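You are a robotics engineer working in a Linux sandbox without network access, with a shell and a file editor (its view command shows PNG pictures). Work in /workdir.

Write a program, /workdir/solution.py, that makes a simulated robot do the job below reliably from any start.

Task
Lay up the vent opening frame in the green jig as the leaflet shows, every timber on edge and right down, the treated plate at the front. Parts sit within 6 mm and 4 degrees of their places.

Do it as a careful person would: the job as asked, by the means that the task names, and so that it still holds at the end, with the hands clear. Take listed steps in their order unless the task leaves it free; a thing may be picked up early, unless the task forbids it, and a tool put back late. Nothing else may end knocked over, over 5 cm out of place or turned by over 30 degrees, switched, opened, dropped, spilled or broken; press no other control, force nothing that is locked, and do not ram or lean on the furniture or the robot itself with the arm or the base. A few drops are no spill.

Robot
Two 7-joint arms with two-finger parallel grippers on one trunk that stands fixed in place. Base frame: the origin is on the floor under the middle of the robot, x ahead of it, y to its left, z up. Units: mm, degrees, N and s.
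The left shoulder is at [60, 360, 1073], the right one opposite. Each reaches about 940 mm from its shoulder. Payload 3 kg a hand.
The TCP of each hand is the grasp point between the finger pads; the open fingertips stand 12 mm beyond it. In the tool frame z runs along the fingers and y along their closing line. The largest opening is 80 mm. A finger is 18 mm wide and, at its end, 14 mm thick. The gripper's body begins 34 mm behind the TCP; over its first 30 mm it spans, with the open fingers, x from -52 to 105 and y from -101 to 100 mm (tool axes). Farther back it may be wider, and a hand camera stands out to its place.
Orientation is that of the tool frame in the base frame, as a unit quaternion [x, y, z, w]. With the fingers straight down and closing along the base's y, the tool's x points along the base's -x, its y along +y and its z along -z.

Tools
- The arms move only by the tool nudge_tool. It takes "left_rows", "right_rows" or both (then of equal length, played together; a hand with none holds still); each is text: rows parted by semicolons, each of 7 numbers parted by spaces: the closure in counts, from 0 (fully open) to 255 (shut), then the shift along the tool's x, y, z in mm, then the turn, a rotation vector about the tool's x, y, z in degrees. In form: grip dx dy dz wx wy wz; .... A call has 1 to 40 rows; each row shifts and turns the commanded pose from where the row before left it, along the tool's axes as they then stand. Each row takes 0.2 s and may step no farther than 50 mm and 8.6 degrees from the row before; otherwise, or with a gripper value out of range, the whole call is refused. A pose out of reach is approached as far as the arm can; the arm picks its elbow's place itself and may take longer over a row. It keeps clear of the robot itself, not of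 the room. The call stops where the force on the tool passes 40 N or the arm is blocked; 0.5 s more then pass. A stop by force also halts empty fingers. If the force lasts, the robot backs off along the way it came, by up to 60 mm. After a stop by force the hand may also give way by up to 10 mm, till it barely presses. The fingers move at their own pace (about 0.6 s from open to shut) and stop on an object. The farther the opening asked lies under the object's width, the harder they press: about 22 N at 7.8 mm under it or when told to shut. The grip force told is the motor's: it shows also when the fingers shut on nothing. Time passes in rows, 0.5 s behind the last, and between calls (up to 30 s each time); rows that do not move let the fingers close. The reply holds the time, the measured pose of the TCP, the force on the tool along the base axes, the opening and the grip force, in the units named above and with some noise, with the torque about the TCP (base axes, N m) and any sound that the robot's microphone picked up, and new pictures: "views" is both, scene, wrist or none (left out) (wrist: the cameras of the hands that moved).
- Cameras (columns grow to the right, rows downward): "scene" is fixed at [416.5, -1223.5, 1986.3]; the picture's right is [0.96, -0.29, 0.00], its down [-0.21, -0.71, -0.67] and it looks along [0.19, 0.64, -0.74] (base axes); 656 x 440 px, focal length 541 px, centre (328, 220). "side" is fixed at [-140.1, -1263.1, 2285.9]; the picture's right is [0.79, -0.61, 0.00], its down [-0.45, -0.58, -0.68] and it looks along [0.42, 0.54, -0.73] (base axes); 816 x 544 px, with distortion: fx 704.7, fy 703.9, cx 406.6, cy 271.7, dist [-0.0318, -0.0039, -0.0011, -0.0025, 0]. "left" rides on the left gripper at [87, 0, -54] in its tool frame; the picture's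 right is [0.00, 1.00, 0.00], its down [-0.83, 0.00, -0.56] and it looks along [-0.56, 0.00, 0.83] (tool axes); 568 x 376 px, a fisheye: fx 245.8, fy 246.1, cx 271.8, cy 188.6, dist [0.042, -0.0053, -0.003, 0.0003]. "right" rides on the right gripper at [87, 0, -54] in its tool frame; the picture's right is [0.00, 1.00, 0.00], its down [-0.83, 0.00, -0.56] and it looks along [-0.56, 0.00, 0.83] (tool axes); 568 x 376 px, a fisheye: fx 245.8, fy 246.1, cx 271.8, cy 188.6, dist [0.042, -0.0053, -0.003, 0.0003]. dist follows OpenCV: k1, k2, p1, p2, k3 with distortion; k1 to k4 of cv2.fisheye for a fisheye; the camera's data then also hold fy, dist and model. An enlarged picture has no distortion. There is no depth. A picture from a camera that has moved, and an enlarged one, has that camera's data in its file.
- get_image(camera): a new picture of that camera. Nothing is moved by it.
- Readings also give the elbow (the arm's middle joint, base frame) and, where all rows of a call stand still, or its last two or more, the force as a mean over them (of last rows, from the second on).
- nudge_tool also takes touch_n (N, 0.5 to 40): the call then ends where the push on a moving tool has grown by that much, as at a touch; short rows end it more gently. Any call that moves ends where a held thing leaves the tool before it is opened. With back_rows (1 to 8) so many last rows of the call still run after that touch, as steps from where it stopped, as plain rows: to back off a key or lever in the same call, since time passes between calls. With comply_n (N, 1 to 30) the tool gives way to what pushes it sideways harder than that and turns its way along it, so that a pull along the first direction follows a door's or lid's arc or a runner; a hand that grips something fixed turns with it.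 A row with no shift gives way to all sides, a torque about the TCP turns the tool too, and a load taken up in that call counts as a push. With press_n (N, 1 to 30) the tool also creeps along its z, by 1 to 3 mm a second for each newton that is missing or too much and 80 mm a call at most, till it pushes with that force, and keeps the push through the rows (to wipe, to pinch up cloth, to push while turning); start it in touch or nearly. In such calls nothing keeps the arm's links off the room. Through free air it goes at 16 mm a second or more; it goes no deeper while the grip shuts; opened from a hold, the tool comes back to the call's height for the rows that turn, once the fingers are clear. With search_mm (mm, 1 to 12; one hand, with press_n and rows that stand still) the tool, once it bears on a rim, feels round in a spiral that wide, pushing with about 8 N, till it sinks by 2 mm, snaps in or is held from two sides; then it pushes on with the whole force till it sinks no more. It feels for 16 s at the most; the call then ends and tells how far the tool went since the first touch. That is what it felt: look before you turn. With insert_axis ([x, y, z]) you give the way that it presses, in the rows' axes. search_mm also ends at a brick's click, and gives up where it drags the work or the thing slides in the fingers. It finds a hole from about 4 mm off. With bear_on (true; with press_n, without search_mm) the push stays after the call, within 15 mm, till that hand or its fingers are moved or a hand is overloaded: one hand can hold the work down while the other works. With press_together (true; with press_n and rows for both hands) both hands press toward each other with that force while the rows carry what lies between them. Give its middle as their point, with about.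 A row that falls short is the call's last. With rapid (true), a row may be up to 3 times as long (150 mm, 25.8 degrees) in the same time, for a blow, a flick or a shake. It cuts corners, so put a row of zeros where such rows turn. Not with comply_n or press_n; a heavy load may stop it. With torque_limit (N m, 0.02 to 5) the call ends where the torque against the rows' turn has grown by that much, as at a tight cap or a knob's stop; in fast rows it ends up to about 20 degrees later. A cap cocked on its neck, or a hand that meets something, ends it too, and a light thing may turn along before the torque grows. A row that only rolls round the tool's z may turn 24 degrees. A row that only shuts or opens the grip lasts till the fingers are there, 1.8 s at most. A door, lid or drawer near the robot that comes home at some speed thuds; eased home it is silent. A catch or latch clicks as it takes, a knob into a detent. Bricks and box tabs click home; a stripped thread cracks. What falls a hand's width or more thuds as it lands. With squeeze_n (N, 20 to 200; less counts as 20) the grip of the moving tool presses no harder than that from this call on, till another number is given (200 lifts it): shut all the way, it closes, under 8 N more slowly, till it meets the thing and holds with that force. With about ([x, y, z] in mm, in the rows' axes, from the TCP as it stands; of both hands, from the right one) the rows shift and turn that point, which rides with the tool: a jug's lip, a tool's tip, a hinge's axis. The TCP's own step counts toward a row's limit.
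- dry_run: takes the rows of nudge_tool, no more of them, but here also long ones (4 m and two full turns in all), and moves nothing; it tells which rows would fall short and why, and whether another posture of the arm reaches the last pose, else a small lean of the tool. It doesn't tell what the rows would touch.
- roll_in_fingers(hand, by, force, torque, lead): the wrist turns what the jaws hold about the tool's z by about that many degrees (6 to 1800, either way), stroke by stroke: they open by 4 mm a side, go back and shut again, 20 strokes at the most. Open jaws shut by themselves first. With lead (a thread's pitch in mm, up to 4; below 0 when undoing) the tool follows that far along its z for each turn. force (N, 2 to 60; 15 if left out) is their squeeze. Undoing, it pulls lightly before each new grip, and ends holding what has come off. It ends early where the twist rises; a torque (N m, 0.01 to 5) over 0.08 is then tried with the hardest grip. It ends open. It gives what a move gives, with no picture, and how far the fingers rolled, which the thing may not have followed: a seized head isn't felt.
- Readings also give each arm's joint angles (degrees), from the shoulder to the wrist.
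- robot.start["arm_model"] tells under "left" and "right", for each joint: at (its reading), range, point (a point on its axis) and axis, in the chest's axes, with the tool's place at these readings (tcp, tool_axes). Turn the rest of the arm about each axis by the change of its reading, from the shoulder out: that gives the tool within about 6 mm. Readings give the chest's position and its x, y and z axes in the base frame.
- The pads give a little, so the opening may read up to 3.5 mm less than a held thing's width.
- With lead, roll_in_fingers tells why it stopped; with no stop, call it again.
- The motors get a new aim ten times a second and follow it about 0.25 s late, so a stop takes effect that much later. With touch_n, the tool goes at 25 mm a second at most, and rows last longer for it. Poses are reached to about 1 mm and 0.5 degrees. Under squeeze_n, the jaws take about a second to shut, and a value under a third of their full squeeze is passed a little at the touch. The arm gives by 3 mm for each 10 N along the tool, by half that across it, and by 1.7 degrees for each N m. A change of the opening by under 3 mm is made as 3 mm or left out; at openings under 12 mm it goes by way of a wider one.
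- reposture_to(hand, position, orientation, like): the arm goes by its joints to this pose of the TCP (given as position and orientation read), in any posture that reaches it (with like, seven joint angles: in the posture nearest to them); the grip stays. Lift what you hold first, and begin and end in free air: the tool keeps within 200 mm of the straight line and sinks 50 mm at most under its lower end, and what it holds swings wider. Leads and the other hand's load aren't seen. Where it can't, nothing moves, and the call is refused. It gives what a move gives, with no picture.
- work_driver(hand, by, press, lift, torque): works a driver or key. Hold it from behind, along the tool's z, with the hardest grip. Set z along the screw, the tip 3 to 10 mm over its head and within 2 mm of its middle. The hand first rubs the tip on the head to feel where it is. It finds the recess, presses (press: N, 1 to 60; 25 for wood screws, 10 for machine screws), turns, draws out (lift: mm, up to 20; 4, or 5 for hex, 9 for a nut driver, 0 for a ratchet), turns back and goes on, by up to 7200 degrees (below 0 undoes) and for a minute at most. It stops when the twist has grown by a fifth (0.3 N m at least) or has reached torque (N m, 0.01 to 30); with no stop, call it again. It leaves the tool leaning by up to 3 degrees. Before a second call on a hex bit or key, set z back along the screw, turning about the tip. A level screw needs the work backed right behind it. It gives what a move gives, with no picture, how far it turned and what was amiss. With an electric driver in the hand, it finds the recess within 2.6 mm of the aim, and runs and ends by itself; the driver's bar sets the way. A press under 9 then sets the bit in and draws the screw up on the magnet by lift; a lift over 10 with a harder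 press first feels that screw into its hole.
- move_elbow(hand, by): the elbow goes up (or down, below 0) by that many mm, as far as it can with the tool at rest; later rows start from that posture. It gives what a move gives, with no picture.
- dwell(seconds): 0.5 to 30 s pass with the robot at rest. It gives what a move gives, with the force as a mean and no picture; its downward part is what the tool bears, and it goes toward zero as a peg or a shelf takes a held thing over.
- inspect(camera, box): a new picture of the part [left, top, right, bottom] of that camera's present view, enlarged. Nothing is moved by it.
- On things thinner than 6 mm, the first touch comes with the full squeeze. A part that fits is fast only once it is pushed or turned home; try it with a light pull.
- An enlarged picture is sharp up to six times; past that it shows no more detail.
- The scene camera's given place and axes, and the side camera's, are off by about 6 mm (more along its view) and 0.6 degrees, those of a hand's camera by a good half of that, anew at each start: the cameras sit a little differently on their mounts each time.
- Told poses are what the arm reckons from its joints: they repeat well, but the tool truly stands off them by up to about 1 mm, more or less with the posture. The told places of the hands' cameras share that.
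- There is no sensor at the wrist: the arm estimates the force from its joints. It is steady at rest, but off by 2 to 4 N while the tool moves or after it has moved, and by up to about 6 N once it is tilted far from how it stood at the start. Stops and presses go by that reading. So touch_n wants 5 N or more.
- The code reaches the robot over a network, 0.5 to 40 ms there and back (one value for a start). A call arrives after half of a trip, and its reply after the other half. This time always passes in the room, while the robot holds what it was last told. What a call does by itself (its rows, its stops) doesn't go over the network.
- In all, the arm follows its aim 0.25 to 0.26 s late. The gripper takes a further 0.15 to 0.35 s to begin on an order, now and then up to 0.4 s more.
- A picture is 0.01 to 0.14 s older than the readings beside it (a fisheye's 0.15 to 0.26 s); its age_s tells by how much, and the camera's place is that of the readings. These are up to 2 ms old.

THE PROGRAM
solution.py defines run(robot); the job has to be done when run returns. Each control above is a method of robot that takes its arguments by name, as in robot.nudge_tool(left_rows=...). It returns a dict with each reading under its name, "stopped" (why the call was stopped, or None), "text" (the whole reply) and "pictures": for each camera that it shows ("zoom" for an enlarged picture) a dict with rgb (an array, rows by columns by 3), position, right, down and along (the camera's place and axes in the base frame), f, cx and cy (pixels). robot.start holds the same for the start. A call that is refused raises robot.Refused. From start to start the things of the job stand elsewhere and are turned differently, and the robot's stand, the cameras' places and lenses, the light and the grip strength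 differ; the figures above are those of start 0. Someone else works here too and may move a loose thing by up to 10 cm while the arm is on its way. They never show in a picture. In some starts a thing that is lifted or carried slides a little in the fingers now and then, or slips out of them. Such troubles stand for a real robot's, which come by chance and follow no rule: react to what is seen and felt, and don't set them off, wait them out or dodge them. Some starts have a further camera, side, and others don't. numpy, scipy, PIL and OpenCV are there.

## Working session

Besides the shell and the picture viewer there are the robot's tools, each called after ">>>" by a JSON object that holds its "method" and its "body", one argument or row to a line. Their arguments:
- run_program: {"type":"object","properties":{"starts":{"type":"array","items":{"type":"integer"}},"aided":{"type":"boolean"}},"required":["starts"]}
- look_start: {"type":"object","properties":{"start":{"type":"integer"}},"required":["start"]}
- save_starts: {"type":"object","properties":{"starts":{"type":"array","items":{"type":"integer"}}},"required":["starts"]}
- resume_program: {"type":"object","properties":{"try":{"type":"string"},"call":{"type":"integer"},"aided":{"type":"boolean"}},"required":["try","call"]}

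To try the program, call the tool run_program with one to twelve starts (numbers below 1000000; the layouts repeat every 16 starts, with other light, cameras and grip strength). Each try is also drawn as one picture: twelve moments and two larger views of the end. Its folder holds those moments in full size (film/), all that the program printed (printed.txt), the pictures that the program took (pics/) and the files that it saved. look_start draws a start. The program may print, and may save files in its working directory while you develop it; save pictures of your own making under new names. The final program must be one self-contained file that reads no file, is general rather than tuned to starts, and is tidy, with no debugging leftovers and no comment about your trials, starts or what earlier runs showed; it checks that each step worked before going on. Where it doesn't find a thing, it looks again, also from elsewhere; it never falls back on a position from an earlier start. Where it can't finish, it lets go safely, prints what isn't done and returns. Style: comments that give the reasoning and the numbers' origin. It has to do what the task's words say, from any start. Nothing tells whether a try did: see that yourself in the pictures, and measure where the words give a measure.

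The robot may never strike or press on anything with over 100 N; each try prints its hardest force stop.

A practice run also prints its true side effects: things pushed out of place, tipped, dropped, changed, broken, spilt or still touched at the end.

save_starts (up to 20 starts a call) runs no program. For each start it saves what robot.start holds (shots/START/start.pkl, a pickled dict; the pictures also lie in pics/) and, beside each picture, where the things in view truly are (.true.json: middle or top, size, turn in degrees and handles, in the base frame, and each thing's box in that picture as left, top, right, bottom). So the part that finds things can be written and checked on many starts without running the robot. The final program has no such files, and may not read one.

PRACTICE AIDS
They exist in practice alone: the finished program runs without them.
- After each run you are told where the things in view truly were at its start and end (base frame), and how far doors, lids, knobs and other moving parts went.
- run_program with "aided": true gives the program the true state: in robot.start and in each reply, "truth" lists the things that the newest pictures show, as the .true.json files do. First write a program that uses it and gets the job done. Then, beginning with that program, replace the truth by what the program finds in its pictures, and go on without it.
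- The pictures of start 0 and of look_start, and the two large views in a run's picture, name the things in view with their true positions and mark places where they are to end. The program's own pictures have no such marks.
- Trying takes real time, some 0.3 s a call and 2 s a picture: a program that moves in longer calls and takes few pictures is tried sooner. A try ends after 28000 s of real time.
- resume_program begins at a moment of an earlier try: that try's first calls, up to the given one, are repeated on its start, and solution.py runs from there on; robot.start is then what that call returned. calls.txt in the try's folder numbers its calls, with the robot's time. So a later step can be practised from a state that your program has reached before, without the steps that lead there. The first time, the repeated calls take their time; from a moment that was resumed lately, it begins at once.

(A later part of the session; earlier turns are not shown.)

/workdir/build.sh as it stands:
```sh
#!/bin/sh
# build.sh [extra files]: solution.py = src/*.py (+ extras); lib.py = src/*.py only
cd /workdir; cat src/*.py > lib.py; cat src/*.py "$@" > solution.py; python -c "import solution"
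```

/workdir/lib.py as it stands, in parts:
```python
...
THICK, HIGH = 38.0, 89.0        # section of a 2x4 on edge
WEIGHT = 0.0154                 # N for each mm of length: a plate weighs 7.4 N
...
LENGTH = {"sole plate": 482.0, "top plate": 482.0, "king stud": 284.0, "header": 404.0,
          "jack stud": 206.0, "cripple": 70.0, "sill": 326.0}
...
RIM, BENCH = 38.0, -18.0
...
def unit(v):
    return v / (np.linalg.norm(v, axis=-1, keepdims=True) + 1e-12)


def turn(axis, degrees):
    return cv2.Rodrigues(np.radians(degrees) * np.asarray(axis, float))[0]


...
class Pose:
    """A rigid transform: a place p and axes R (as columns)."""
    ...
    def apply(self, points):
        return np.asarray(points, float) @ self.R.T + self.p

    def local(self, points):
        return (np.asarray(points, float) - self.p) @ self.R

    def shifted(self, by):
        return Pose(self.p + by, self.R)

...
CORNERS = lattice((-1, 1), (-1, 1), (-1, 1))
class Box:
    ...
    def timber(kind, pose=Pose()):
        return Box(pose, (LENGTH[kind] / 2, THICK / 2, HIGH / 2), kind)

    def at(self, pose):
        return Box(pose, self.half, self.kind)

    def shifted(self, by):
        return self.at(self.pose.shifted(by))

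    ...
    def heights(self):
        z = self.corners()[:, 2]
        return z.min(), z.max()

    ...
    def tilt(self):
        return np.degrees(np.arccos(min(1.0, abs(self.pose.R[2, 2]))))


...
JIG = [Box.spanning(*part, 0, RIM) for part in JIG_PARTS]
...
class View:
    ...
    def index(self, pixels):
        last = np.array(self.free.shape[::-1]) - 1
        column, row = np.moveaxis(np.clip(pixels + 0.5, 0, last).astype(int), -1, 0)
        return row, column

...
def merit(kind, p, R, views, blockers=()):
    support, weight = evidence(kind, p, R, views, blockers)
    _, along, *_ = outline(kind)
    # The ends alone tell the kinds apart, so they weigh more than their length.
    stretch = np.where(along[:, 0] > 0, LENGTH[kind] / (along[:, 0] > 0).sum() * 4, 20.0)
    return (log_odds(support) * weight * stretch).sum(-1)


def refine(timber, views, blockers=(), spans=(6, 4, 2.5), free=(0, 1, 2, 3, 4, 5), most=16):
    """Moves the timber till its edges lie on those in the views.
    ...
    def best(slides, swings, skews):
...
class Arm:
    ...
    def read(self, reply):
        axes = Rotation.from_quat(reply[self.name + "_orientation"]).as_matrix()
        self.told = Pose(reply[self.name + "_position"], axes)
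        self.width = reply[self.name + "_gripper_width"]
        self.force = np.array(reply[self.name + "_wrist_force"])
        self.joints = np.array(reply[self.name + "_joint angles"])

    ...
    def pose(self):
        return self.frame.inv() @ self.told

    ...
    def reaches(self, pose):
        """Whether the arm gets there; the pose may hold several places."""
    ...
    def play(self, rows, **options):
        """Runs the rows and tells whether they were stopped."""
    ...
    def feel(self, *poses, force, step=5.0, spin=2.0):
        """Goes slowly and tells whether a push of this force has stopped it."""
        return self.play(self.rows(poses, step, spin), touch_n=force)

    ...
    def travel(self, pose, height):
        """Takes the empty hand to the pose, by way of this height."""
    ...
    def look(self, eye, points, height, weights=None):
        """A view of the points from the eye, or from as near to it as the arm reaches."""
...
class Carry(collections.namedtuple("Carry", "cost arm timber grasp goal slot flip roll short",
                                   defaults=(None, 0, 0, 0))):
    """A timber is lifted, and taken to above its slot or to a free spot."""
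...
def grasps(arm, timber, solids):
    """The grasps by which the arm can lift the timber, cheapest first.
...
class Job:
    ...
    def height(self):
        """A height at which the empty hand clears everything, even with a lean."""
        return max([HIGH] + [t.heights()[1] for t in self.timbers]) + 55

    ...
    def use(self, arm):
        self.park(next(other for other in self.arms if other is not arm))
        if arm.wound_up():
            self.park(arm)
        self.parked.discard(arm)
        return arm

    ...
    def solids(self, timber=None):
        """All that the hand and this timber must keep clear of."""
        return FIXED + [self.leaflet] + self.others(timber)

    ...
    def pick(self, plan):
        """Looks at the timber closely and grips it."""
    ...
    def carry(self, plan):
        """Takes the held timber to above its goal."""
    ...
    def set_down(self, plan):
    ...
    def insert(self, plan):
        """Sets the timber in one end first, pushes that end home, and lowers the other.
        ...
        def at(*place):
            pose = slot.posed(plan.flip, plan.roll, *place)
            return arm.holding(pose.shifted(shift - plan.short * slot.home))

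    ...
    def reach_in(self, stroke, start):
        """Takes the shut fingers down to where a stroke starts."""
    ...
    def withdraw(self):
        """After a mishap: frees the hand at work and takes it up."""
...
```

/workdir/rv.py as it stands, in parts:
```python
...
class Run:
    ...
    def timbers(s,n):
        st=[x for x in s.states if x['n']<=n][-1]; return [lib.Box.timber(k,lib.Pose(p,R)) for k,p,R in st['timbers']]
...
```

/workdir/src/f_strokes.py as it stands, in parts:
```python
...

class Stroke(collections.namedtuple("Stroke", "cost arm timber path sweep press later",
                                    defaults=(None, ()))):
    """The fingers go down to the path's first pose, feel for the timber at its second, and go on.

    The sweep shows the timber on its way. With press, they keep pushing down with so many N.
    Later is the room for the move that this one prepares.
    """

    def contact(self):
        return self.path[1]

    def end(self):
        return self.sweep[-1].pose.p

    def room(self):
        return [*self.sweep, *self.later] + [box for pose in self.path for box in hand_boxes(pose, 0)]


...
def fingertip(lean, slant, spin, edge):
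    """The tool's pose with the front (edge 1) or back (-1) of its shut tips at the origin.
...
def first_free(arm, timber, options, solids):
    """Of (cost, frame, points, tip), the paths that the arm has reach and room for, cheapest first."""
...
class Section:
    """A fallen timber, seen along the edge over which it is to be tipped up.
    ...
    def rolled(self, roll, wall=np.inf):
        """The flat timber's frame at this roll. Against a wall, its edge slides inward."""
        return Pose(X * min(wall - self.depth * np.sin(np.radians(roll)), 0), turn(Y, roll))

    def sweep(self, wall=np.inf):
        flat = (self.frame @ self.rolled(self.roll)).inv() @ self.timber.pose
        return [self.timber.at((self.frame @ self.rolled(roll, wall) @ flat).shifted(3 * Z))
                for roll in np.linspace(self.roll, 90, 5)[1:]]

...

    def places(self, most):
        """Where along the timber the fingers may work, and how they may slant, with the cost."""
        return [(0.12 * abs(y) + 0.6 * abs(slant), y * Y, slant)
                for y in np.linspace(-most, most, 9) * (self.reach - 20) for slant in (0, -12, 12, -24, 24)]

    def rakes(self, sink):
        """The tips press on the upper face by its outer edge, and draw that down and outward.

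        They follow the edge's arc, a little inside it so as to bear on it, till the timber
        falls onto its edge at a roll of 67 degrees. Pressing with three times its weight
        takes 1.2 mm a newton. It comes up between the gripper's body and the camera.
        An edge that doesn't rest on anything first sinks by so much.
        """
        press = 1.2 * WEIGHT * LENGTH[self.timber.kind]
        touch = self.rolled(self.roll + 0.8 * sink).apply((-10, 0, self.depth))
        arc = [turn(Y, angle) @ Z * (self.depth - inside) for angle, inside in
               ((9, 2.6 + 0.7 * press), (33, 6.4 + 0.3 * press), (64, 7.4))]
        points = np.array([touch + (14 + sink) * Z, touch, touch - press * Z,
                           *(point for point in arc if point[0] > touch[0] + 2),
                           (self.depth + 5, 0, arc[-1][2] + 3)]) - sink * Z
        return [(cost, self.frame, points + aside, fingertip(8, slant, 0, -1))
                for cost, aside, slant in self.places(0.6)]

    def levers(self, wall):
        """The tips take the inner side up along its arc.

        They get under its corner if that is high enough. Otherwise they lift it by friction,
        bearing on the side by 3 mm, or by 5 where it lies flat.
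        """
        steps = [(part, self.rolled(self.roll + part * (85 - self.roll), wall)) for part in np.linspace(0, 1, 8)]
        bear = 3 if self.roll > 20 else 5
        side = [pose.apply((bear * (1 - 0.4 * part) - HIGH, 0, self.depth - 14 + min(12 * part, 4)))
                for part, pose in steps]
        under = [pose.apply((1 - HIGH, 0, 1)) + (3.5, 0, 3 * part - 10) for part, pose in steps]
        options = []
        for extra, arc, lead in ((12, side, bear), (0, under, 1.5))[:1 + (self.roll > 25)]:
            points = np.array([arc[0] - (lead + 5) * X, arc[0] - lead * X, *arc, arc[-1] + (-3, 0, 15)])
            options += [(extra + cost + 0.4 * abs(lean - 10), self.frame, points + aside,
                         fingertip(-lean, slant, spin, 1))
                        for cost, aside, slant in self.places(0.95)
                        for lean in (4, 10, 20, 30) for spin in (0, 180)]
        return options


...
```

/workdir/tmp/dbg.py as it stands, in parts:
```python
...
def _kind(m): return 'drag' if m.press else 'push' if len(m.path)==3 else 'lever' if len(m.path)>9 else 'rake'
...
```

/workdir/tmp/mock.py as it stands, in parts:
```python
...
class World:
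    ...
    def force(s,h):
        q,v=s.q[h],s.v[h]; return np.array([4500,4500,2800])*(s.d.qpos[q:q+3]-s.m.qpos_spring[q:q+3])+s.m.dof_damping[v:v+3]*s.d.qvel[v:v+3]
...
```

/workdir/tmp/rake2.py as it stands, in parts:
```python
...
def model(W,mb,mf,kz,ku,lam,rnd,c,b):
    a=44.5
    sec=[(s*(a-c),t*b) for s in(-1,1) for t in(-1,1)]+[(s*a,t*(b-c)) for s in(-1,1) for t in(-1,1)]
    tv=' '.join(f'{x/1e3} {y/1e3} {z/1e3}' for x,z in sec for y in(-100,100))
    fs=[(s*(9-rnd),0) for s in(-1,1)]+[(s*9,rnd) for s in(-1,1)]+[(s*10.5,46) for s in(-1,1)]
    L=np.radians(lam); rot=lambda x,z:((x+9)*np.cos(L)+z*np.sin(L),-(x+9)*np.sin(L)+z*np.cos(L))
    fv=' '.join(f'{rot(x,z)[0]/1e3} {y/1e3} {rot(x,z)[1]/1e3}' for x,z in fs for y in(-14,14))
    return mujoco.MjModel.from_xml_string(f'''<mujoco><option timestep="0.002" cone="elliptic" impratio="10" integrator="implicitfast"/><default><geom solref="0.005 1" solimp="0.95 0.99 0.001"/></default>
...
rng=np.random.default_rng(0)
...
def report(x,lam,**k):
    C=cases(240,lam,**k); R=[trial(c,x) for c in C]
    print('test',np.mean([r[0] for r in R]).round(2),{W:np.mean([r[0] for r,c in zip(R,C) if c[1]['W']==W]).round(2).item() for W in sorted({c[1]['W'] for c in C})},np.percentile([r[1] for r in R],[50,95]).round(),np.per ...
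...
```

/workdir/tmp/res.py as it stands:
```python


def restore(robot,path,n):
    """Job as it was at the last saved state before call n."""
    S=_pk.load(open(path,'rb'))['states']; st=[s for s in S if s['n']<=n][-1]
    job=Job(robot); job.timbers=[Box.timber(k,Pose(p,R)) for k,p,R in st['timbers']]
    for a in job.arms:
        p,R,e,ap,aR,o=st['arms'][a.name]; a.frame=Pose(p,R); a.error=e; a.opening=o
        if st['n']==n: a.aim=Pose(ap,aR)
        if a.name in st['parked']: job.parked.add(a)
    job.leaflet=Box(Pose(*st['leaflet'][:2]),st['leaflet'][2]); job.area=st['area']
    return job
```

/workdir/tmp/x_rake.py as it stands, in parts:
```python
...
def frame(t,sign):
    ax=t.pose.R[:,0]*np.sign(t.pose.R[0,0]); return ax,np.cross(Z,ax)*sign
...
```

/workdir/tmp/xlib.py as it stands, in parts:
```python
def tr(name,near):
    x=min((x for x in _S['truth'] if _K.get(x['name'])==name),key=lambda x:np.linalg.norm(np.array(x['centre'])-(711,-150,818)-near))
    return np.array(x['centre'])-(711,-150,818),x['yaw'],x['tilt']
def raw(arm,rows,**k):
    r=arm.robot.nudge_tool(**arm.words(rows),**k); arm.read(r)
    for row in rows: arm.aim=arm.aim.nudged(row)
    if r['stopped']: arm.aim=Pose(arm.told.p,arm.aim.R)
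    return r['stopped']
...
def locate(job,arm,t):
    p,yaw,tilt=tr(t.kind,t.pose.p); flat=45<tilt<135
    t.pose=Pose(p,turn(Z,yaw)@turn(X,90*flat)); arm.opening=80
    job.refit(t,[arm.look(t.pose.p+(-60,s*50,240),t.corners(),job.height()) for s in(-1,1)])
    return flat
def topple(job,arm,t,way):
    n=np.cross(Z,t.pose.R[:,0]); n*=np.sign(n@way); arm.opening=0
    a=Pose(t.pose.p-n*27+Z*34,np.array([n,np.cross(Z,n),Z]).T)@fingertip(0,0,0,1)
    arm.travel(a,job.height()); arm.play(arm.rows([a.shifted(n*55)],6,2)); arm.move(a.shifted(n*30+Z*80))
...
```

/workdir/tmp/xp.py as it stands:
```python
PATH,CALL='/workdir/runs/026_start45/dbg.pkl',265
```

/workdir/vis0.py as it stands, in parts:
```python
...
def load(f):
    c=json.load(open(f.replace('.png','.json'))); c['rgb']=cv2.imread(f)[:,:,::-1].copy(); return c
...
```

```bash
cd /workdir; python - <<'E'
import re
p='src/f_strokes.py'; s=open(p).read()
a=s.index('    def places(self, most):'); b=s.index('    def levers(self, wall):')
s=s[:a]+'''    def places(self, most):
        """Where along the timber the fingers may work, and how they may slant, with the cost."""
        return [(0.12 * abs(y) + 0.6 * abs(slant) - 5, y * Y, slant)
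                for y in np.linspace(-most, most, 9) * (self.reach - 20) for slant in SLANTS]

    def rakes(self, sink):
        """The tips press on the upper face by its outer edge, and draw that down and outward.

        They follow the edge's arc, inside it so as to bear on it, till the timber falls onto
        its edge at a roll of 67 degrees; it comes up between the gripper's body and the camera.
        The path comes from a model of the section, with an arm that gives 0.5 mm a newton.
        An edge that doesn't rest on anything first sinks by so much.
        """
        press, scale = 3.1 + 1.2 * WEIGHT * LENGTH[self.timber.kind], self.depth / THICK
        touch = self.rolled(self.roll + 0.8 * sink).apply((-7, 0, self.depth))
        arc = [np.array([x, 0, z]) * scale - part * press * Z for x, z, part in
               ((5.7, 38, 1), (16.6, 31, 0.7), (22.4, 18, 0.3), (21.2, 12, 0))]
        points = np.array([touch + (14 + sink) * Z, touch, touch - press * Z,
                           *(point for point in arc if point[0] > touch[0] + 2),
                           (self.depth + 5, 0, 15 * scale)]) - sink * Z
        return [(cost, self.frame, points + aside, fingertip(8, slant, 0, -1))
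                for cost, aside, slant in self.places(0.6)]

'''+s[b:]
s=s.replace('''class Stroke(coll''','''# One fingertip holds on wood with a friction of 1.0, but two side by side jostle and slip.
# So the hand always slants a little toward one of them.
SLANTS = (-8, 8, -16, 16, -24, 24)


class Stroke(coll''',1)
open(p,'w').write(s)
E
cat >> tmp/xlib.py <<'E'

def do(job,st,steps=False):
    """Executes a stroke as Job.stroke does, without the looks."""
    arm=st.arm; t=st.timber; start,touch,*rest=st.path; b=tr(t.kind,t.pose.p)
    job.reach_in(st,start); way=unit(touch.p-start.p); off=None
    if arm.feel(touch.shifted(4*way),force=5,step=2):
        off=(arm.pose.p-touch.p)@way; rest=[p.shifted(way*off) for p in rest]
    F=[]
    if st.press: stop=arm.play([np.zeros(6)]*3+arm.rows(rest,4,2),press_n=st.press)
    else:
        rows=arm.rows(rest,3,2)
        for i in range(0,len(rows),2 if steps else 40):
            stop=raw(arm,rows[i:i+(2 if steps else 40)]); n=tr(t.kind,t.pose.p); q=arm.pose.p-touch.p
            F.append(f"({np.hypot(*q[:2]):.0f},{q[2]:.0f}) {np.hypot(*arm.force[:2]):.0f}/{arm.force[2]:.0f} r{abs(90-n[2])}"+(' STOP' if stop else ''))
            if stop: break
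    arm.play(arm.rows([arm.pose.shifted(100*Z)],12,2)); n=tr(t.kind,t.pose.p)
    print(t.kind,_kind(st),f'cost {st.cost:.0f} off',off and round(off,1),'->','UP' if abs(n[2]-90)>80 else f'tilt {n[2]}',np.round(n[0]-b[0]),' | '.join(F) if steps or stop else '')
def rakes_toward(job,arm,t,way):
    s=max((Section(t,side) for side in(-1,1)),key=lambda s:s.frame.R[:,0]@way)
    return [Stroke(c,arm,t,p,s.sweep()) for c,p in itertools.islice(first_free(arm,t,s.rakes(0),job.solids(t)),4)]
E
cat > tmp/x.py <<'E'
def _run(robot):
    job=restore(robot,PATH,CALL); arm=job.use(job.arms[0])
    for kind,n,mid in(('header',5,-125),('king stud',4,-400)):
        t=[t for t in job.timbers if t.kind==kind and t.tilt()>50][0]
        for i in range(n):
            try:
                if not locate(job,arm,t):
                    topple(job,arm,t,Y*np.sign(mid-t.pose.p[1]))
                    if not locate(job,arm,t): print('not flat'); continue
                S=rakes_toward(job,arm,t,Y*np.sign(mid-t.pose.p[1])) or rakes_toward(job,arm,t,-Y*np.sign(mid-t.pose.p[1]))
                if not S: print('no rake',t.pose.p); break
                do(job,S[i%2],steps=i==1)
            except Mishap as m: print(m); job.withdraw()
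E
./build.sh tmp/dbg.py tmp/res.py tmp/xlib.py tmp/xp.py tmp/x.py; ls runs | tail -5
```

```text
030_start0
031_start45
032_start45
033_start45
034_start45
```

>>> {"method": "resume_program", "body": {
  "try": "026_start45",
  "call": 265,
  "aided": true
}}

```text
start 45: the program ran to its end; ended at 777 s after 204 calls; force stops 0; side effects: none; picture: runs/035_start45/film.png
truly, at the start (base frame, mm): treated sole plate middle [704.0, 265.0, 844.0], turned 0.0 degrees; top plate middle [732.0, -538.0, 844.0], turned 0.0 degrees; king stud middle [651.0, 188.0, 844.0], turned -4.0 degrees; king stud middle [849.0, -461.0, 844.0], turned 0.0 degrees; header piece middle [732.0, 334.0, 844.0], turned -3.0 degrees; header piece middle [763.0, -601.0, 844.0], turned -2.0 degrees; jack stud middle [610.0, 461.0, 844.0], turned 16.0 degrees; jack stud middle [879.0, 433.0, 844.0], turned 20.0 degrees; cripple block middle [913.0, 172.0, 844.0], turned -6.0 degrees; cripple block middle [629.0, -461.0, 844.0], turned 0.0 degrees; cripple block middle [523.0, -478.0, 844.0], turned 11.0 degrees; rough sill middle [624.0, -740.0, 844.0], turned 13.0 degrees
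truly, at the end (base frame, mm): treated sole plate middle [548.0, -149.0, 862.0], turned -90.0 degrees; top plate middle [874.0, -149.0, 862.0], turned 90.0 degrees; king stud middle [711.0, 73.0, 862.0], turned 0.0 degrees; king stud middle [820.0, -559.0, 844.0], turned -1.0 degrees; header piece middle [732.0, 334.0, 844.0], turned -3.0 degrees; header piece middle [688.0, -290.0, 951.0], turned 3.0 degrees; jack stud middle [610.0, 461.0, 844.0], turned 16.0 degrees; jack stud middle [879.0, 433.0, 844.0], turned 20.0 degrees; cripple block middle [702.0, 415.0, 844.0], turned 15.0 degrees; cripple block middle [626.0, -465.0, 844.0], turned -6.0 degrees; cripple block middle [523.0, -478.0, 844.0], turned 11.0 degrees; rough sill middle [624.0, -740.0, 844.0], turned 13.0 degrees
header rake cost -0 off -0.6 -> UP [-1. 47. 25.] 
header rake cost -0 off -0.6 -> UP [ 1. 48. 25.] (1,1) 2/6 r0 | (1,0) 8/17 r0 | (5,1) 3/17 r0 | (7,0) 6/18 r4 | (15,-1) 5/18 r16 | (23,-3) 2/16 r29 | (29,-10) 5/10 r49 | (29,-21) 2/1 r73 | (30,-25) 2/2 r89 | (35,-24) 2/0 r90 | (41,-24) 2/-0 r90 | (47,-23) 1/-1 r90 | (49,-23) 1/0 r90
header rake cost -0 off -0.6 -> UP [-4. 48. 25.] 
header rake cost -0 off -0.7 -> UP [-4. 46. 25.] 
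header rake cost -0 off -0.6 -> UP [-4. 47. 25.] 
king stud rake cost -0 off -0.5 -> UP [  2. -46.  25.] 
king stud rake cost 2 off -0.8 -> tilt 90 [ 2. -4.  0.] (0,1) 1/6 r0 | (0,0) 4/14 r0 | (2,0) 5/13 r2 | (10,-1) 5/10 r15 | (18,-2) 4/12 r26 | (24,-6) 3/10 r37 | (27,-16) 2/1 r62 | (29,-22) 2/-0 r0 | (30,-25) 2/-1 r0 | (35,-24) 1/0 r0 | (41,-24) 0/0 r0 | (46,-23) 1/-0 r0 | (50,-22) 2/-0 r0
king stud rake cost -0 off -0.6 -> tilt 90 [0. 0. 0.] 
the fingers met something
[203] MISHAP the fingers met something [ 110. -456.    1.]
[204] END 250s real, 28 views, open 9
```

```bash
cd /workdir; ls runs/020_start0 runs/030_start0; python - <<'E'
import pickle,numpy as np
S=pickle.load(open('runs/020_start0/dbg.pkl','rb'))['states']
st=[s for s in S if s['n']<=471][-1]; print(st['n'],st['parked'],st['area']); [print(k,p.round()) for k,p,R in st['timbers']]
S=pickle.load(open('runs/026_start40/dbg.pkl','rb'))['states']
st=[s for s in S if s['n']<=1069][-1]; print(st['n'],st['parked'],st['area']); [print(k,p.round(),R[2].round(2)) for k,p,R in st['timbers']]
E
```

```text
runs/020_start0:
calls.txt
dbg.pkl
film.png
log.txt
printed.txt
solution.py

runs/030_start0:
calls.txt
dbg.pkl
film.png
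log.txt
printed.txt
solution.py
471 ['left'] (array([-183.6525797 , -580.81682811]), array([123.1226027 , 606.67562543]))
sill [  66. -581.   26.]
sole plate [-162.    1.   44.]
top plate [162.  -0.  44.]
king stud [  -0. -223.   44.]
king stud [  1. 222.  44.]
header [123.  -1.  44.]
header [85. -1. 44.]
jack stud [-39. 184.  44.]
jack stud [ -39. -183.   44.]
cripple [-109.  145.   44.]
cripple [-108. -145.   44.]
cripple [-108.   -0.   44.]
1069 ['right'] [[-205.41905485 -608.55322165]
 [ 212.32616407  605.72683101]]
sill [ -28. -609.   26.] [0. 0. 1.]
sole plate [-163.   -1.   44.] [0. 0. 1.]
top plate [163.  -2.  44.] [0. 0. 1.]
king stud [   1. -224.   44.] [0. 0. 1.]
king stud [  0. 222.  44.] [0. 0. 1.]
header [124.  -1.  44.] [0. 0. 1.]
header [86. -1. 44.] [0. 0. 1.]
jack stud [-40. 183.  44.] [0. 0. 1.]
jack stud [ -38. -184.   44.] [0. 0. 1.]
cripple [-108. -145.   44.] [0. 0. 1.]
cripple [-109.  144.   44.] [0. 0. 1.]
cripple [-205.  366.    1.] [-0. -1.  0.]
```

```bash
cd /workdir; cat >> tmp/xlib.py <<'E'
def bring(job,arm,t,pose):
    for g in grasps(arm,t,job.solids(t))[:1]:
        goal=min((pose,pose@Pose(R=turn(Z,180))),key=lambda p:np.linalg.norm(p.R-t.pose.R))
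        plan=Carry(0,arm,t,g,goal); job.pick(plan); job.carry(plan); job.set_down(plan); return job.timbers[-1]
def rake3(job,arm,t,way,pts,ov=7,slant=8,lean=8,extra=3.1,steps=0,speed=3,y=0,tag=''):
    s=max((Section(t,side) for side in(-1,1)),key=lambda s:s.frame.R[:,0]@way)
    press=extra+1.2*WEIGHT*LENGTH[t.kind]; k=s.depth/38
    touch=np.array([-ov,y,s.depth]); P=[touch+14*Z,touch,touch-press*Z]+[np.array([x*k,y,z*k-part*press]) for x,z,part in pts]+[np.array((s.depth+5,y,15*k))]
    tip=fingertip(lean,slant,0,-1); start,tch,*rest=[s.frame@tip.shifted(p) for p in P]
    arm.opening=0; arm.travel(start,job.height()); off=None
    if arm.feel(tch.shifted(-4*Z),force=5,step=2): off=(arm.pose.p-tch.p)[2]; rest=[p.shifted(Z*off) for p in rest]
    rows=arm.rows(rest,speed,2); b=tr(t.kind,t.pose.p); F=[]; out=s.frame.R[:,0]
    for i in range(0,len(rows),steps or 40):
        st=raw(arm,rows[i:i+(steps or 40)]); n=tr(t.kind,t.pose.p); q=s.frame.local(arm.pose.p)-tip.p
        if steps and q[0]<30 or st: F.append(f"({q[0]:.0f},{q[2]:.0f}) {-arm.force@out:.0f}/{arm.force[2]:.0f} r{abs(90-n[2])} u{(n[0]-b[0])@out:.0f}"+(' STOP' if st else ''))
        if st: break
    arm.play(arm.rows([arm.pose.shifted(100*Z)],12,2)); n=tr(t.kind,t.pose.p); up=abs(n[2]-90)>80
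    print(tag,'+-'[int(out[1]<0)],f'sl{slant} err{(t.pose.p-b[0])@out:.1f}','UP' if up else 'no',round((n[0]-b[0])@out),' | '.join(F))
    return up
A=((5.7,38,1),(16.6,31,.7),(22.4,18,.3),(21.2,12,0))
E
cat > tmp/xp.py <<'E'
PATH,CALL='/workdir/runs/020_start0/dbg.pkl',471
E
cat > tmp/x.py <<'E'
def _run(robot):
    job=restore(robot,PATH,CALL); arm=job.use(job.arms[0]); job.area=np.array(job.area)
    t=[t for t in job.timbers if t.kind=='sill'][0]; mid=-480
    t=bring(job,arm,t,Pose((-60,mid,26.5)))
    B=((5.7,38,1),(15,31,.7),(18,22,.3),(15,12,0))
    C=((3,38,1),(13,33,.7),(18,24,.3),(17,12,0))
    V=[('A',dict(pts=A)),('A',dict(pts=A,slant=-8)),('A',dict(pts=A,steps=1)),('A',dict(pts=A,slant=-8,steps=1)),('A',dict(pts=A)),('A',dict(pts=A,slant=-8))]
    V+=[('B',dict(pts=B,slant=s)) for s in(8,8,-8,-8)]+[('C',dict(pts=C,ov=10,slant=s)) for s in(8,8,-8,-8)]
    for tag,k in V:
        try:
            if not locate(job,arm,t):
                topple(job,arm,t,Y*np.sign(mid-t.pose.p[1]))
                if not locate(job,arm,t): print('not flat'); continue
            rake3(job,arm,t,Y*np.sign(mid-t.pose.p[1]),tag=tag,**k)
        except Mishap as m: print(m); job.withdraw()
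E
./build.sh tmp/dbg.py tmp/res.py tmp/xlib.py tmp/xp.py tmp/x.py
```

```text
(no output)
```

>>> {"method": "resume_program", "body": {
  "try": "020_start0",
  "call": 471,
  "aided": true
}}

```text
start 0: the program ran to its end; ended at 1606 s after 395 calls; force stops 0; side effects: none; picture: runs/036_start0/film.png
truly, at the start (base frame, mm): treated sole plate middle [708.0, 263.0, 844.0], turned -3.0 degrees; top plate middle [742.0, -558.0, 844.0], turned -3.0 degrees; king stud middle [598.0, 178.0, 844.0], turned 6.0 degrees; king stud middle [819.0, -467.0, 844.0], turned 2.0 degrees; header piece middle [763.0, 344.0, 844.0], turned 3.0 degrees; header piece middle [740.0, -649.0, 844.0], turned 1.0 degrees; jack stud middle [610.0, 456.0, 844.0], turned -19.0 degrees; jack stud middle [834.0, 454.0, 844.0], turned 11.0 degrees; cripple block middle [798.0, 178.0, 844.0], turned 1.0 degrees; cripple block middle [599.0, -474.0, 844.0], turned -1.0 degrees; cripple block middle [508.0, -478.0, 844.0], turned 17.0 degrees; rough sill middle [778.0, -730.0, 844.0], turned -4.0 degrees
truly, at the end (base frame, mm): treated sole plate middle [548.0, -150.0, 862.0], turned -90.0 degrees; top plate middle [872.0, -150.0, 862.0], turned -90.0 degrees; king stud middle [711.0, 73.0, 862.0], turned 0.0 degrees; king stud middle [711.0, -373.0, 862.0], turned 0.0 degrees; header piece middle [796.0, -151.0, 862.0], turned 90.0 degrees; header piece middle [834.0, -149.0, 862.0], turned 90.0 degrees; jack stud middle [672.0, 35.0, 862.0], turned 0.0 degrees; jack stud middle [673.0, -333.0, 862.0], turned 0.0 degrees; cripple block middle [602.0, -5.0, 862.0], turned 0.0 degrees; cripple block middle [603.0, -150.0, 862.0], turned 0.0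 degrees; cripple block middle [603.0, -295.0, 862.0], turned 0.0 degrees; rough sill middle [653.0, -627.0, 844.0], turned -3.0 degrees
A + sl8 err0.0 UP 47 
A - sl-8 err0.2 UP 44 
A + sl8 err-0.1 UP 46 (-7,39) -0/3 r0 u0 | (-7,38) -0/6 r0 u0 | (-7,38) -1/12 r0 u0 | (-7,38) -1/15 r0 u0 | (-7,38) 4/16 r0 u0 | (-5,38) 5/15 r3 u1 | (-0,38) 4/14 r10 u4 | (3,37) 3/14 r15 u7 | (7,36) 1/14 r21 u10 | (10,35) -1/16 r26 u13 | (14,34) -3/13 r32 u16 | (18,31) -3/12 r39 u22 | (20,29) -3/12 r45 u25 | (22,27) -5/14 r50 u29 | (22,19) -1/3 r69 u36 | (23,17) -1/0 r86 u46 | (22,15) -1/2 r90 u46 | (23,12) 1/0 r90 u46 | (26,13) 1/0 r90 u46 | (28,13) 1/-0 r90 u46
A - sl-8 err0.4 UP 44 (-7,38) -1/2 r0 u0 | (-7,38) 0/6 r0 u0 | (-7,38) 1/11 r0 u0 | (-7,38) 2/15 r0 u0 | (-6,38) 5/17 r1 u1 | (-2,38) 3/17 r7 u3 | (1,38) 3/17 r12 u5 | (4,37) 2/14 r17 u8 | (8,36) 0/14 r23 u11 | (12,35) -1/12 r29 u15 | (16,33) -3/11 r35 u19 | (19,31) -4/11 r41 u23 | (21,30) -6/10 r44 u25 | (23,28) -6/11 r50 u29 | (21,20) -4/2 r69 u35 | (22,16) -2/1 r83 u43 | (22,13) -2/1 r90 u44 | (22,13) -1/0 r90 u44 | (26,13) -1/-0 r90 u44 | (28,13) -0/-0 r90 u44
A + sl8 err-0.3 UP 47 
A - sl-8 err0.2 UP 46 
B + sl8 err0.1 UP 42 
B - sl8 err-0.4 UP 40 
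B + sl-8 err-0.3 UP 42 
B - sl-8 err0.5 UP 42 
C + sl8 err-0.2 UP 42 
C - sl8 err0.3 UP 42 
C + sl-8 err-0.2 UP 40 
C - sl-8 err-0.0 UP 42 
[395] END 488s real, 60 views, open 1
```

```bash
cd /workdir; cat > tmp/rake3.py <<'E'
import sys; sys.path.insert(0,'tmp')
import rake2 as r, numpy as np
np.set_printoptions(suppress=True,linewidth=200)
def cases(n,lam,kinds=(1.08,1.08,3.2,4.4,5,6.2,7.4,7.4),b=19):
    out=[]; rng=r.rng
    for i in range(n):
        W=kinds[i%len(kinds)]
        p=dict(W=W,mb=rng.uniform(.2,.55),mf=rng.uniform(.7,1.05),kz=rng.uniform(1.5,3.3),ku=rng.uniform(1.6,5),lam=lam,rnd=rng.uniform(.2,1.5),c=3 if W>2 else .3,b=b)
        out.append((r.model(**p),p,rng.uniform(-2.5,2.5),rng.uniform(-1.5,1),rng.uniform(-.2,.2)))
    return out
def path(x,W,D=38):
    ov,p0,p1,u1,z1,u2,z2,u3,z3,u4=x; pre=p0+p1*W; k=D/38
    return np.array([(-ov,D+3),(-ov,D-pre),(u1*k,D-pre),(u2*k,z2*k-.7*pre),(u3*k,z3*k-.3*pre),(u4*k,12*k),(D+5,15*k)])
r.cases=cases; r.path=path
if __name__=='__main__':
  for n,x in dict(A=[7,3.1,1.2,5.7,0,16.6,31,22.4,18,21.2],B=[7,3.1,1.2,5.7,0,15,31,18,22,15],C=[10,3.1,1.2,3,0,13,33,18,24,17],D=[8.5,3.1,1.2,4.5,0,15,32,19,22,17],E=[8.5,3.1,1.2,4.5,0,15,32,19,22,12]).items():
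    print(n); r.report(x,8); r.report(x,8,kinds=(1.08,),b=35)
E
OMP_NUM_THREADS=1 python tmp/rake3.py
```

```text
A
test 0.82 {1.08: 0.93, 3.2: 0.9, 4.4: 1.0, 5: 0.97, 6.2: 0.87, 7.4: 0.5} [22. 39.] [45. 47. 51.]
test 0.65 {1.08: 0.65} [15. 24.] [47. 49. 51.]
B
test 0.78 {1.08: 0.93, 3.2: 0.9, 4.4: 0.93, 5: 0.93, 6.2: 0.73, 7.4: 0.42} [24. 40.] [39. 42. 45.]
test 0.9 {1.08: 0.9} [19. 33.] [35. 38. 40.]
C
test 0.72 {1.08: 0.85, 3.2: 0.8, 4.4: 0.83, 5: 0.93, 6.2: 0.7, 7.4: 0.42} [26. 41.] [41. 43. 46.]
test 0.8 {1.08: 0.8} [20. 32.] [39. 41. 43.]
D
test 0.78 {1.08: 0.92, 3.2: 0.93, 4.4: 0.97, 5: 0.87, 6.2: 0.7, 7.4: 0.45} [24. 41.] [41. 43. 46.]
test 0.68 {1.08: 0.68} [17. 31.] [39. 41. 43.]
E
test 0.72 {1.08: 0.9, 3.2: 0.93, 4.4: 0.83, 5: 0.87, 6.2: 0.7, 7.4: 0.33} [25. 42.] [36. 38. 41.]
test 0.69 {1.08: 0.69} [18. 30.] [30. 32. 34.]
```

```bash
cd /workdir; cat >> tmp/xlib.py <<'E'
B=((5.7,38,1),(15,31,.7),(18,22,.3),(15,12,0))
C=((3,38,1),(13,33,.7),(18,24,.3),(17,12,0))
def find(job,arm,t):
    """Pose of a timber lying on the bench, from the truth's place and close views."""
    p,yaw,tilt=tr(t.kind,t.pose.p); arm.opening=80; job.timbers.remove(t)
    views=[arm.look(p+(-60,s*50,240),p+60*CORNERS,job.height()) for s in(-1,1)]
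    Rs=[np.eye(3),turn(X,90),turn(Y,90)]; best=None
    for R in Rs:
        g=t.at(Pose(p,R))
        if abs(g.heights()[0]-BENCH)<4:
            for h in range(0,180,10):
                g=t.at(Pose(p,turn(Z,h)@R)); ax=abs(R[2]).argmax()
                f,c=refine(g,views,JIG+job.timbers,(9,6,4,2.5),[(ax+1)%3,(ax+2)%3,ax+3],32)
                m=merit(t.kind,f.pose.p[None],f.pose.R[None],views)[0]
                if not best or m>best[0]: best=(m,f)
    t.pose=best[1].pose; job.timbers.append(t); return t.tilt()>45
E
cat > tmp/xp.py <<'E'
PATH,CALL='/workdir/runs/026_start40/dbg.pkl',1069
E
cat > tmp/x.py <<'E'
def _run(robot):
    job=restore(robot,PATH,CALL); arm=job.use(job.arms[1])
    t=[t for t in job.timbers if t.tilt()>45][0]; mid=np.array([-60,480,0])
    V=[('B',dict(pts=B,steps=1)),('B',dict(pts=B,slant=-8)),('B',dict(pts=B)),('A',dict(pts=A)),('A',dict(pts=A,slant=-8)),('C',dict(pts=C,ov=10)),('C',dict(pts=C,ov=10,slant=-8)),('B',dict(pts=B,slant=16)),('B',dict(pts=B,slant=-16))]
    moved=False
    for tag,k in V:
        try:
            if not find(job,arm,t):
                if not moved: t=bring(job,arm,t,Pose(mid+26.5*Z)); moved=True
                topple(job,arm,t,Y*np.sign(mid[1]-t.pose.p[1]))
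                if not find(job,arm,t): print('not flat'); continue
            print(t.pose.p,t.pose.R[:,2],end=' ')
            for way in sorted([t.pose.R[:,2],-t.pose.R[:,2]],key=lambda w:-w@(mid-t.pose.p)):
                s=max((Section(t,side) for side in(-1,1)),key=lambda s:s.frame.R[:,0]@way)
                if arm.reaches(s.frame@fingertip(8,k.get('slant',8),0,-1)): rake3(job,arm,t,way,tag=tag,**k); break
        except Mishap as m: print(m); job.withdraw()
E
./build.sh tmp/dbg.py tmp/res.py tmp/xlib.py tmp/xp.py tmp/x.py
```

```text
(no output)
```

>>> {"method": "resume_program", "body": {
  "try": "026_start40",
  "call": 1069,
  "aided": true
}}

```text
start 40: the program ran to its end; ended at 2110 s after 134 calls; force stops 1, the hardest at 40 N; side effects: none; picture: runs/037_start40/film.png
truly, at the start (base frame, mm): treated sole plate middle [756.0, 260.0, 844.0], turned 0.0 degrees; top plate middle [796.0, -566.0, 844.0], turned 0.0 degrees; king stud middle [621.0, 191.0, 844.0], turned 1.0 degrees; king stud middle [819.0, -483.0, 844.0], turned 4.0 degrees; header piece middle [677.0, 351.0, 844.0], turned 2.0 degrees; header piece middle [751.0, -647.0, 844.0], turned -3.0 degrees; jack stud middle [615.0, 456.0, 844.0], turned 5.0 degrees; jack stud middle [923.0, 438.0, 844.0], turned 15.0 degrees; cripple block middle [840.0, 181.0, 844.0], turned -1.0 degrees; cripple block middle [619.0, -483.0, 844.0], turned 4.0 degrees; cripple block middle [487.0, -521.0, 844.0], turned -23.0 degrees; rough sill middle [684.0, -758.0, 844.0], turned -1.0 degrees
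truly, at the end (base frame, mm): treated sole plate middle [549.0, -151.0, 862.0], turned -90.0 degrees; top plate middle [873.0, -151.0, 862.0], turned 90.0 degrees; king stud middle [712.0, 73.0, 862.0], turned 0.0 degrees; king stud middle [712.0, -372.0, 862.0], turned 0.0 degrees; header piece middle [797.0, -150.0, 862.0], turned 90.0 degrees; header piece middle [835.0, -150.0, 862.0], turned 90.0 degrees; jack stud middle [673.0, 33.0, 862.0], turned 0.0 degrees; jack stud middle [673.0, -334.0, 862.0], turned 0.0 degrees; cripple block middle [604.0, -6.0, 862.0], turned 180.0 degrees; cripple block middle [484.0, 188.0, 819.0], turned 21.0 degrees; cripple block middle [603.0, -295.0, 862.0], turned 0.0 degrees; rough sill middle [684.0, -758.0, 844.0], turned -1.0 degrees
[-205.7  366.2    1. ] [-0.  1.  0.] B + sl8 err0.2 no -5 (-7,38) 1/5 r0 u0 | (-7,38) 1/11 r0 u0 | (-7,38) 2/14 r0 u0 | (-3,38) 3/14 r6 u2 | (-1,37) 2/12 r10 u4 | (3,37) 2/11 r16 u6 | (6,37) 1/12 r21 u9 | (9,35) 0/10 r25 u12 | (12,34) -1/14 r30 u15 | (13,29) 1/1 r9 u-10 | (15,27) 2/2 r0 u-5 | (17,24) 3/3 r0 u-5 | (17,21) 2/1 r0 u-5 | (17,18) 1/2 r0 u-5 | (16,16) 2/2 r0 u-5 | (15,13) 1/1 r0 u-5 | (16,12) 1/2 r0 u-5 | (18,12) 3/1 r0 u-5 | (22,13) 3/1 r0 u-5 | (25,13) 3/0 r0 u-5 | (28,13) 3/1 r0 u-5
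[-206.1  361.2    1. ] [ 0. -1.  0.] B + sl-8 err0.2 no -6 
[-206.3  355.3    1. ] [-0. -1.  0.] B + sl8 err0.3 no -5 
[-206.4  349.9    1. ] [-0. -1.  0.] A + sl8 err-0.1 no -5 
[-207.4  345.2    1. ] [-0.1 -1.   0. ] A + sl-8 err0.3 no -2 
[-207.3  342.7    1. ] [-0.1 -1.   0. ] C + sl8 err-0.2 no -7 
[-207.7  336.4    1. ] [-0.1 -1.   0. ] C + sl-8 err0.4 no -6 
[-208.1  329.9    1. ] [-0.1 -1.   0. ] B + sl16 err-0.1 no 7 
[-226.6  337.9    1. ] [ 0.4 -0.9  0. ] B - sl-16 err0.3 no 0 (-3,40) 2/-0 r0 u0 STOP
[134] END 136s real, 18 views, open 2
```

```bash
cd /workdir
cp -r src tmp/src_v2; grep -n "def rakes" -A18 src/f_strokes.py | head -5; cat tmp/m_rec.py; cat tmp/batch.sh; head -c 600 tmp/b_a.txt; wc -l tmp/mock.py
```

```text
91:    def rakes(self, sink):
92-        """The tips press on the upper face by its outer edge, and draw that down and outward.
93-
94-        They follow the edge's arc, inside it so as to bear on it, till the timber falls onto
95-        its edge at a roll of 67 degrees; it comes up between the gripper's body and the camera.
# recovery from saved slip states in the mock
from mock import *
from m_cls import cls
import traceback
def describe(m,slot=None):
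    if isinstance(m,Carry): return f"{m.arm.name[0]}{m.timber.kind[:2]}{'' if m.slot else '>%.0f,%.0f'%tuple(m.goal.p[:2])}"
    k='home' if slot else 'drag' if m.press else 'push' if len(m.path)==3 else 'lever' if len(m.path)>9 else 'rake'
    return f"{m.arm.name[0]}{m.timber.kind[:2]}:{k}{m.cost:.0f}"
def recover(x,seed=0,film=None,limit=14,plan_only=False):
    T0,L=layout(x['s']); W=World(unpack(x['T']),L,np.random.default_rng(seed)); job=attach(W)
    m=np.array([t.pose.p[:2] for t in T0]); job.area=np.array([m.min(0)+(20,0),m.max(0)]); out=[]
    if plan_only: return W,job
    nm=job.next_move
    def next_move():
        mv=nm()
        if not mv[0]: return mv
        out.append(describe(*mv))
        if film is not None: film.append(picture(W.truth(),L,mv[0].timber.pose.p[:2]*(0.5,1),span=650,size=300,label=f"{x.get('k','')} {out[-1]}",extra=hand_boxes(mv[0].contact(),0 if isinstance(mv[0],Stroke) else 50)[:2]))
        return mv
    job.next_move=next_move
    had=sum(any(t.kind==sl.kind and sl.holds(t) for t in unpack(x['before'])) for sl in SLOTS); ok=False
    for i in range(limit):
        T=W.truth()
        if min(t.pose.p[2] for t in T)<-100: out.append('FLOOR'); break
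        loose=[t for t in T if not any(sl.holds(t) for sl in SLOTS)]
        if sum(correct(W))>had and all(t.tilt()<2 and t.pose.p[2]<30 for t in loose) or not job.open_slots(): ok=sum(correct(W))>had or all(correct(W)); break
        if sum(correct(W))>had+1 and all(t.tilt()<2 and t.pose.p[2]<30 for t in loose): ok=True; break
        try: job.advance()
        except Mishap as e:
            out.append('!'+str(e).split()[-1]); job.withdraw()
            try: job.find_missing(e.place)
            except Stuck as e: out.append('LOST'); break
        except Stuck as e: out.append('STUCK '+str(e)); break
        except Exception: out.append(traceback.format_exc()[-400:]); break
    if film is not None: film.append(picture(W.truth(),L,unpack(x['T'])[x['who']].pose.p[:2]*(0.5,1),span=650,size=300,label='end'))
    return ok,out,W
def load(names=('slips0','slips1','slips2','slips3')):
    import os
    S=[x for n in names if os.path.exists(n+'.pkl') for x in pickle.load(open(n+'.pkl','rb'))]
    for k,x in enumerate(S): x['k']=k
    return S
if __name__=='__main__':
    S=load(); film=[] if sys.argv[1]=='film' else None
    for k in map(int,sys.argv[2:]):
        x=S[k]; t0=time.time(); ok,out,W=recover(x,k,film,limit=22); t=unpack(x['T'])[x['who']]
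        print(k,'ok' if ok else 'FAIL',f'{time.time()-t0:.0f}s',t.kind[:3],cls(t),'|',' '.join(out),W.events or '','LEAF' if W.leaf else '',flush=True)
    if film: tiles(film[:20],cols=5)
# batch.sh name k...: as par.sh, on a snapshot of lib.py, in the background
n=$1; shift; mkdir -p /workdir/tmp/snap_$n; cp /workdir/lib.py /workdir/tmp/snap_$n/; export LIBDIR=/workdir/tmp/snap_$n OMP_NUM_THREADS=1
cd /workdir/tmp; : > b_$n.txt
echo "$@" | tr ' ' '\n' | xargs -P ${NP:-2} -I{} sh -c "nice timeout 300 python m_rec.py - {} >> b_$n.txt 2>&1 || echo {} TIMEOUT >> b_$n.txt"
echo done >> b_$n.txt
2 ok 0s cri cripple up jig |   
3 ok 4s jac edge pitched jig high | rja  
4 ok 0s cri cripple up jig |   
0 ok 8s cri cripple tilted jig | rcr rcr:home14  
5 ok 3s kin edge level bench low | lki  
7 ok 6s cri cripple down jig | rcr:rake0 rcr rcr:home14  
6 ok 7s top edge pitched jig low | rto:drag8 rto:drag32 rto:rake0 rto:rake0 rto ['force stop'] 
9 ok 2s hea edge pitched jig high | rhe  
8 ok 3s sil edge level jig high | rsi  
10 ok 5s hea edge level bench low | lhe>-205,367 rhe  
11 ok 8s cri cripple tilted jig | rcr rcr:home14  
14 ok 5s kin flat pitched jig low | rki:drag0 rki:rake0 rki  173 tmp/mock.py
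```

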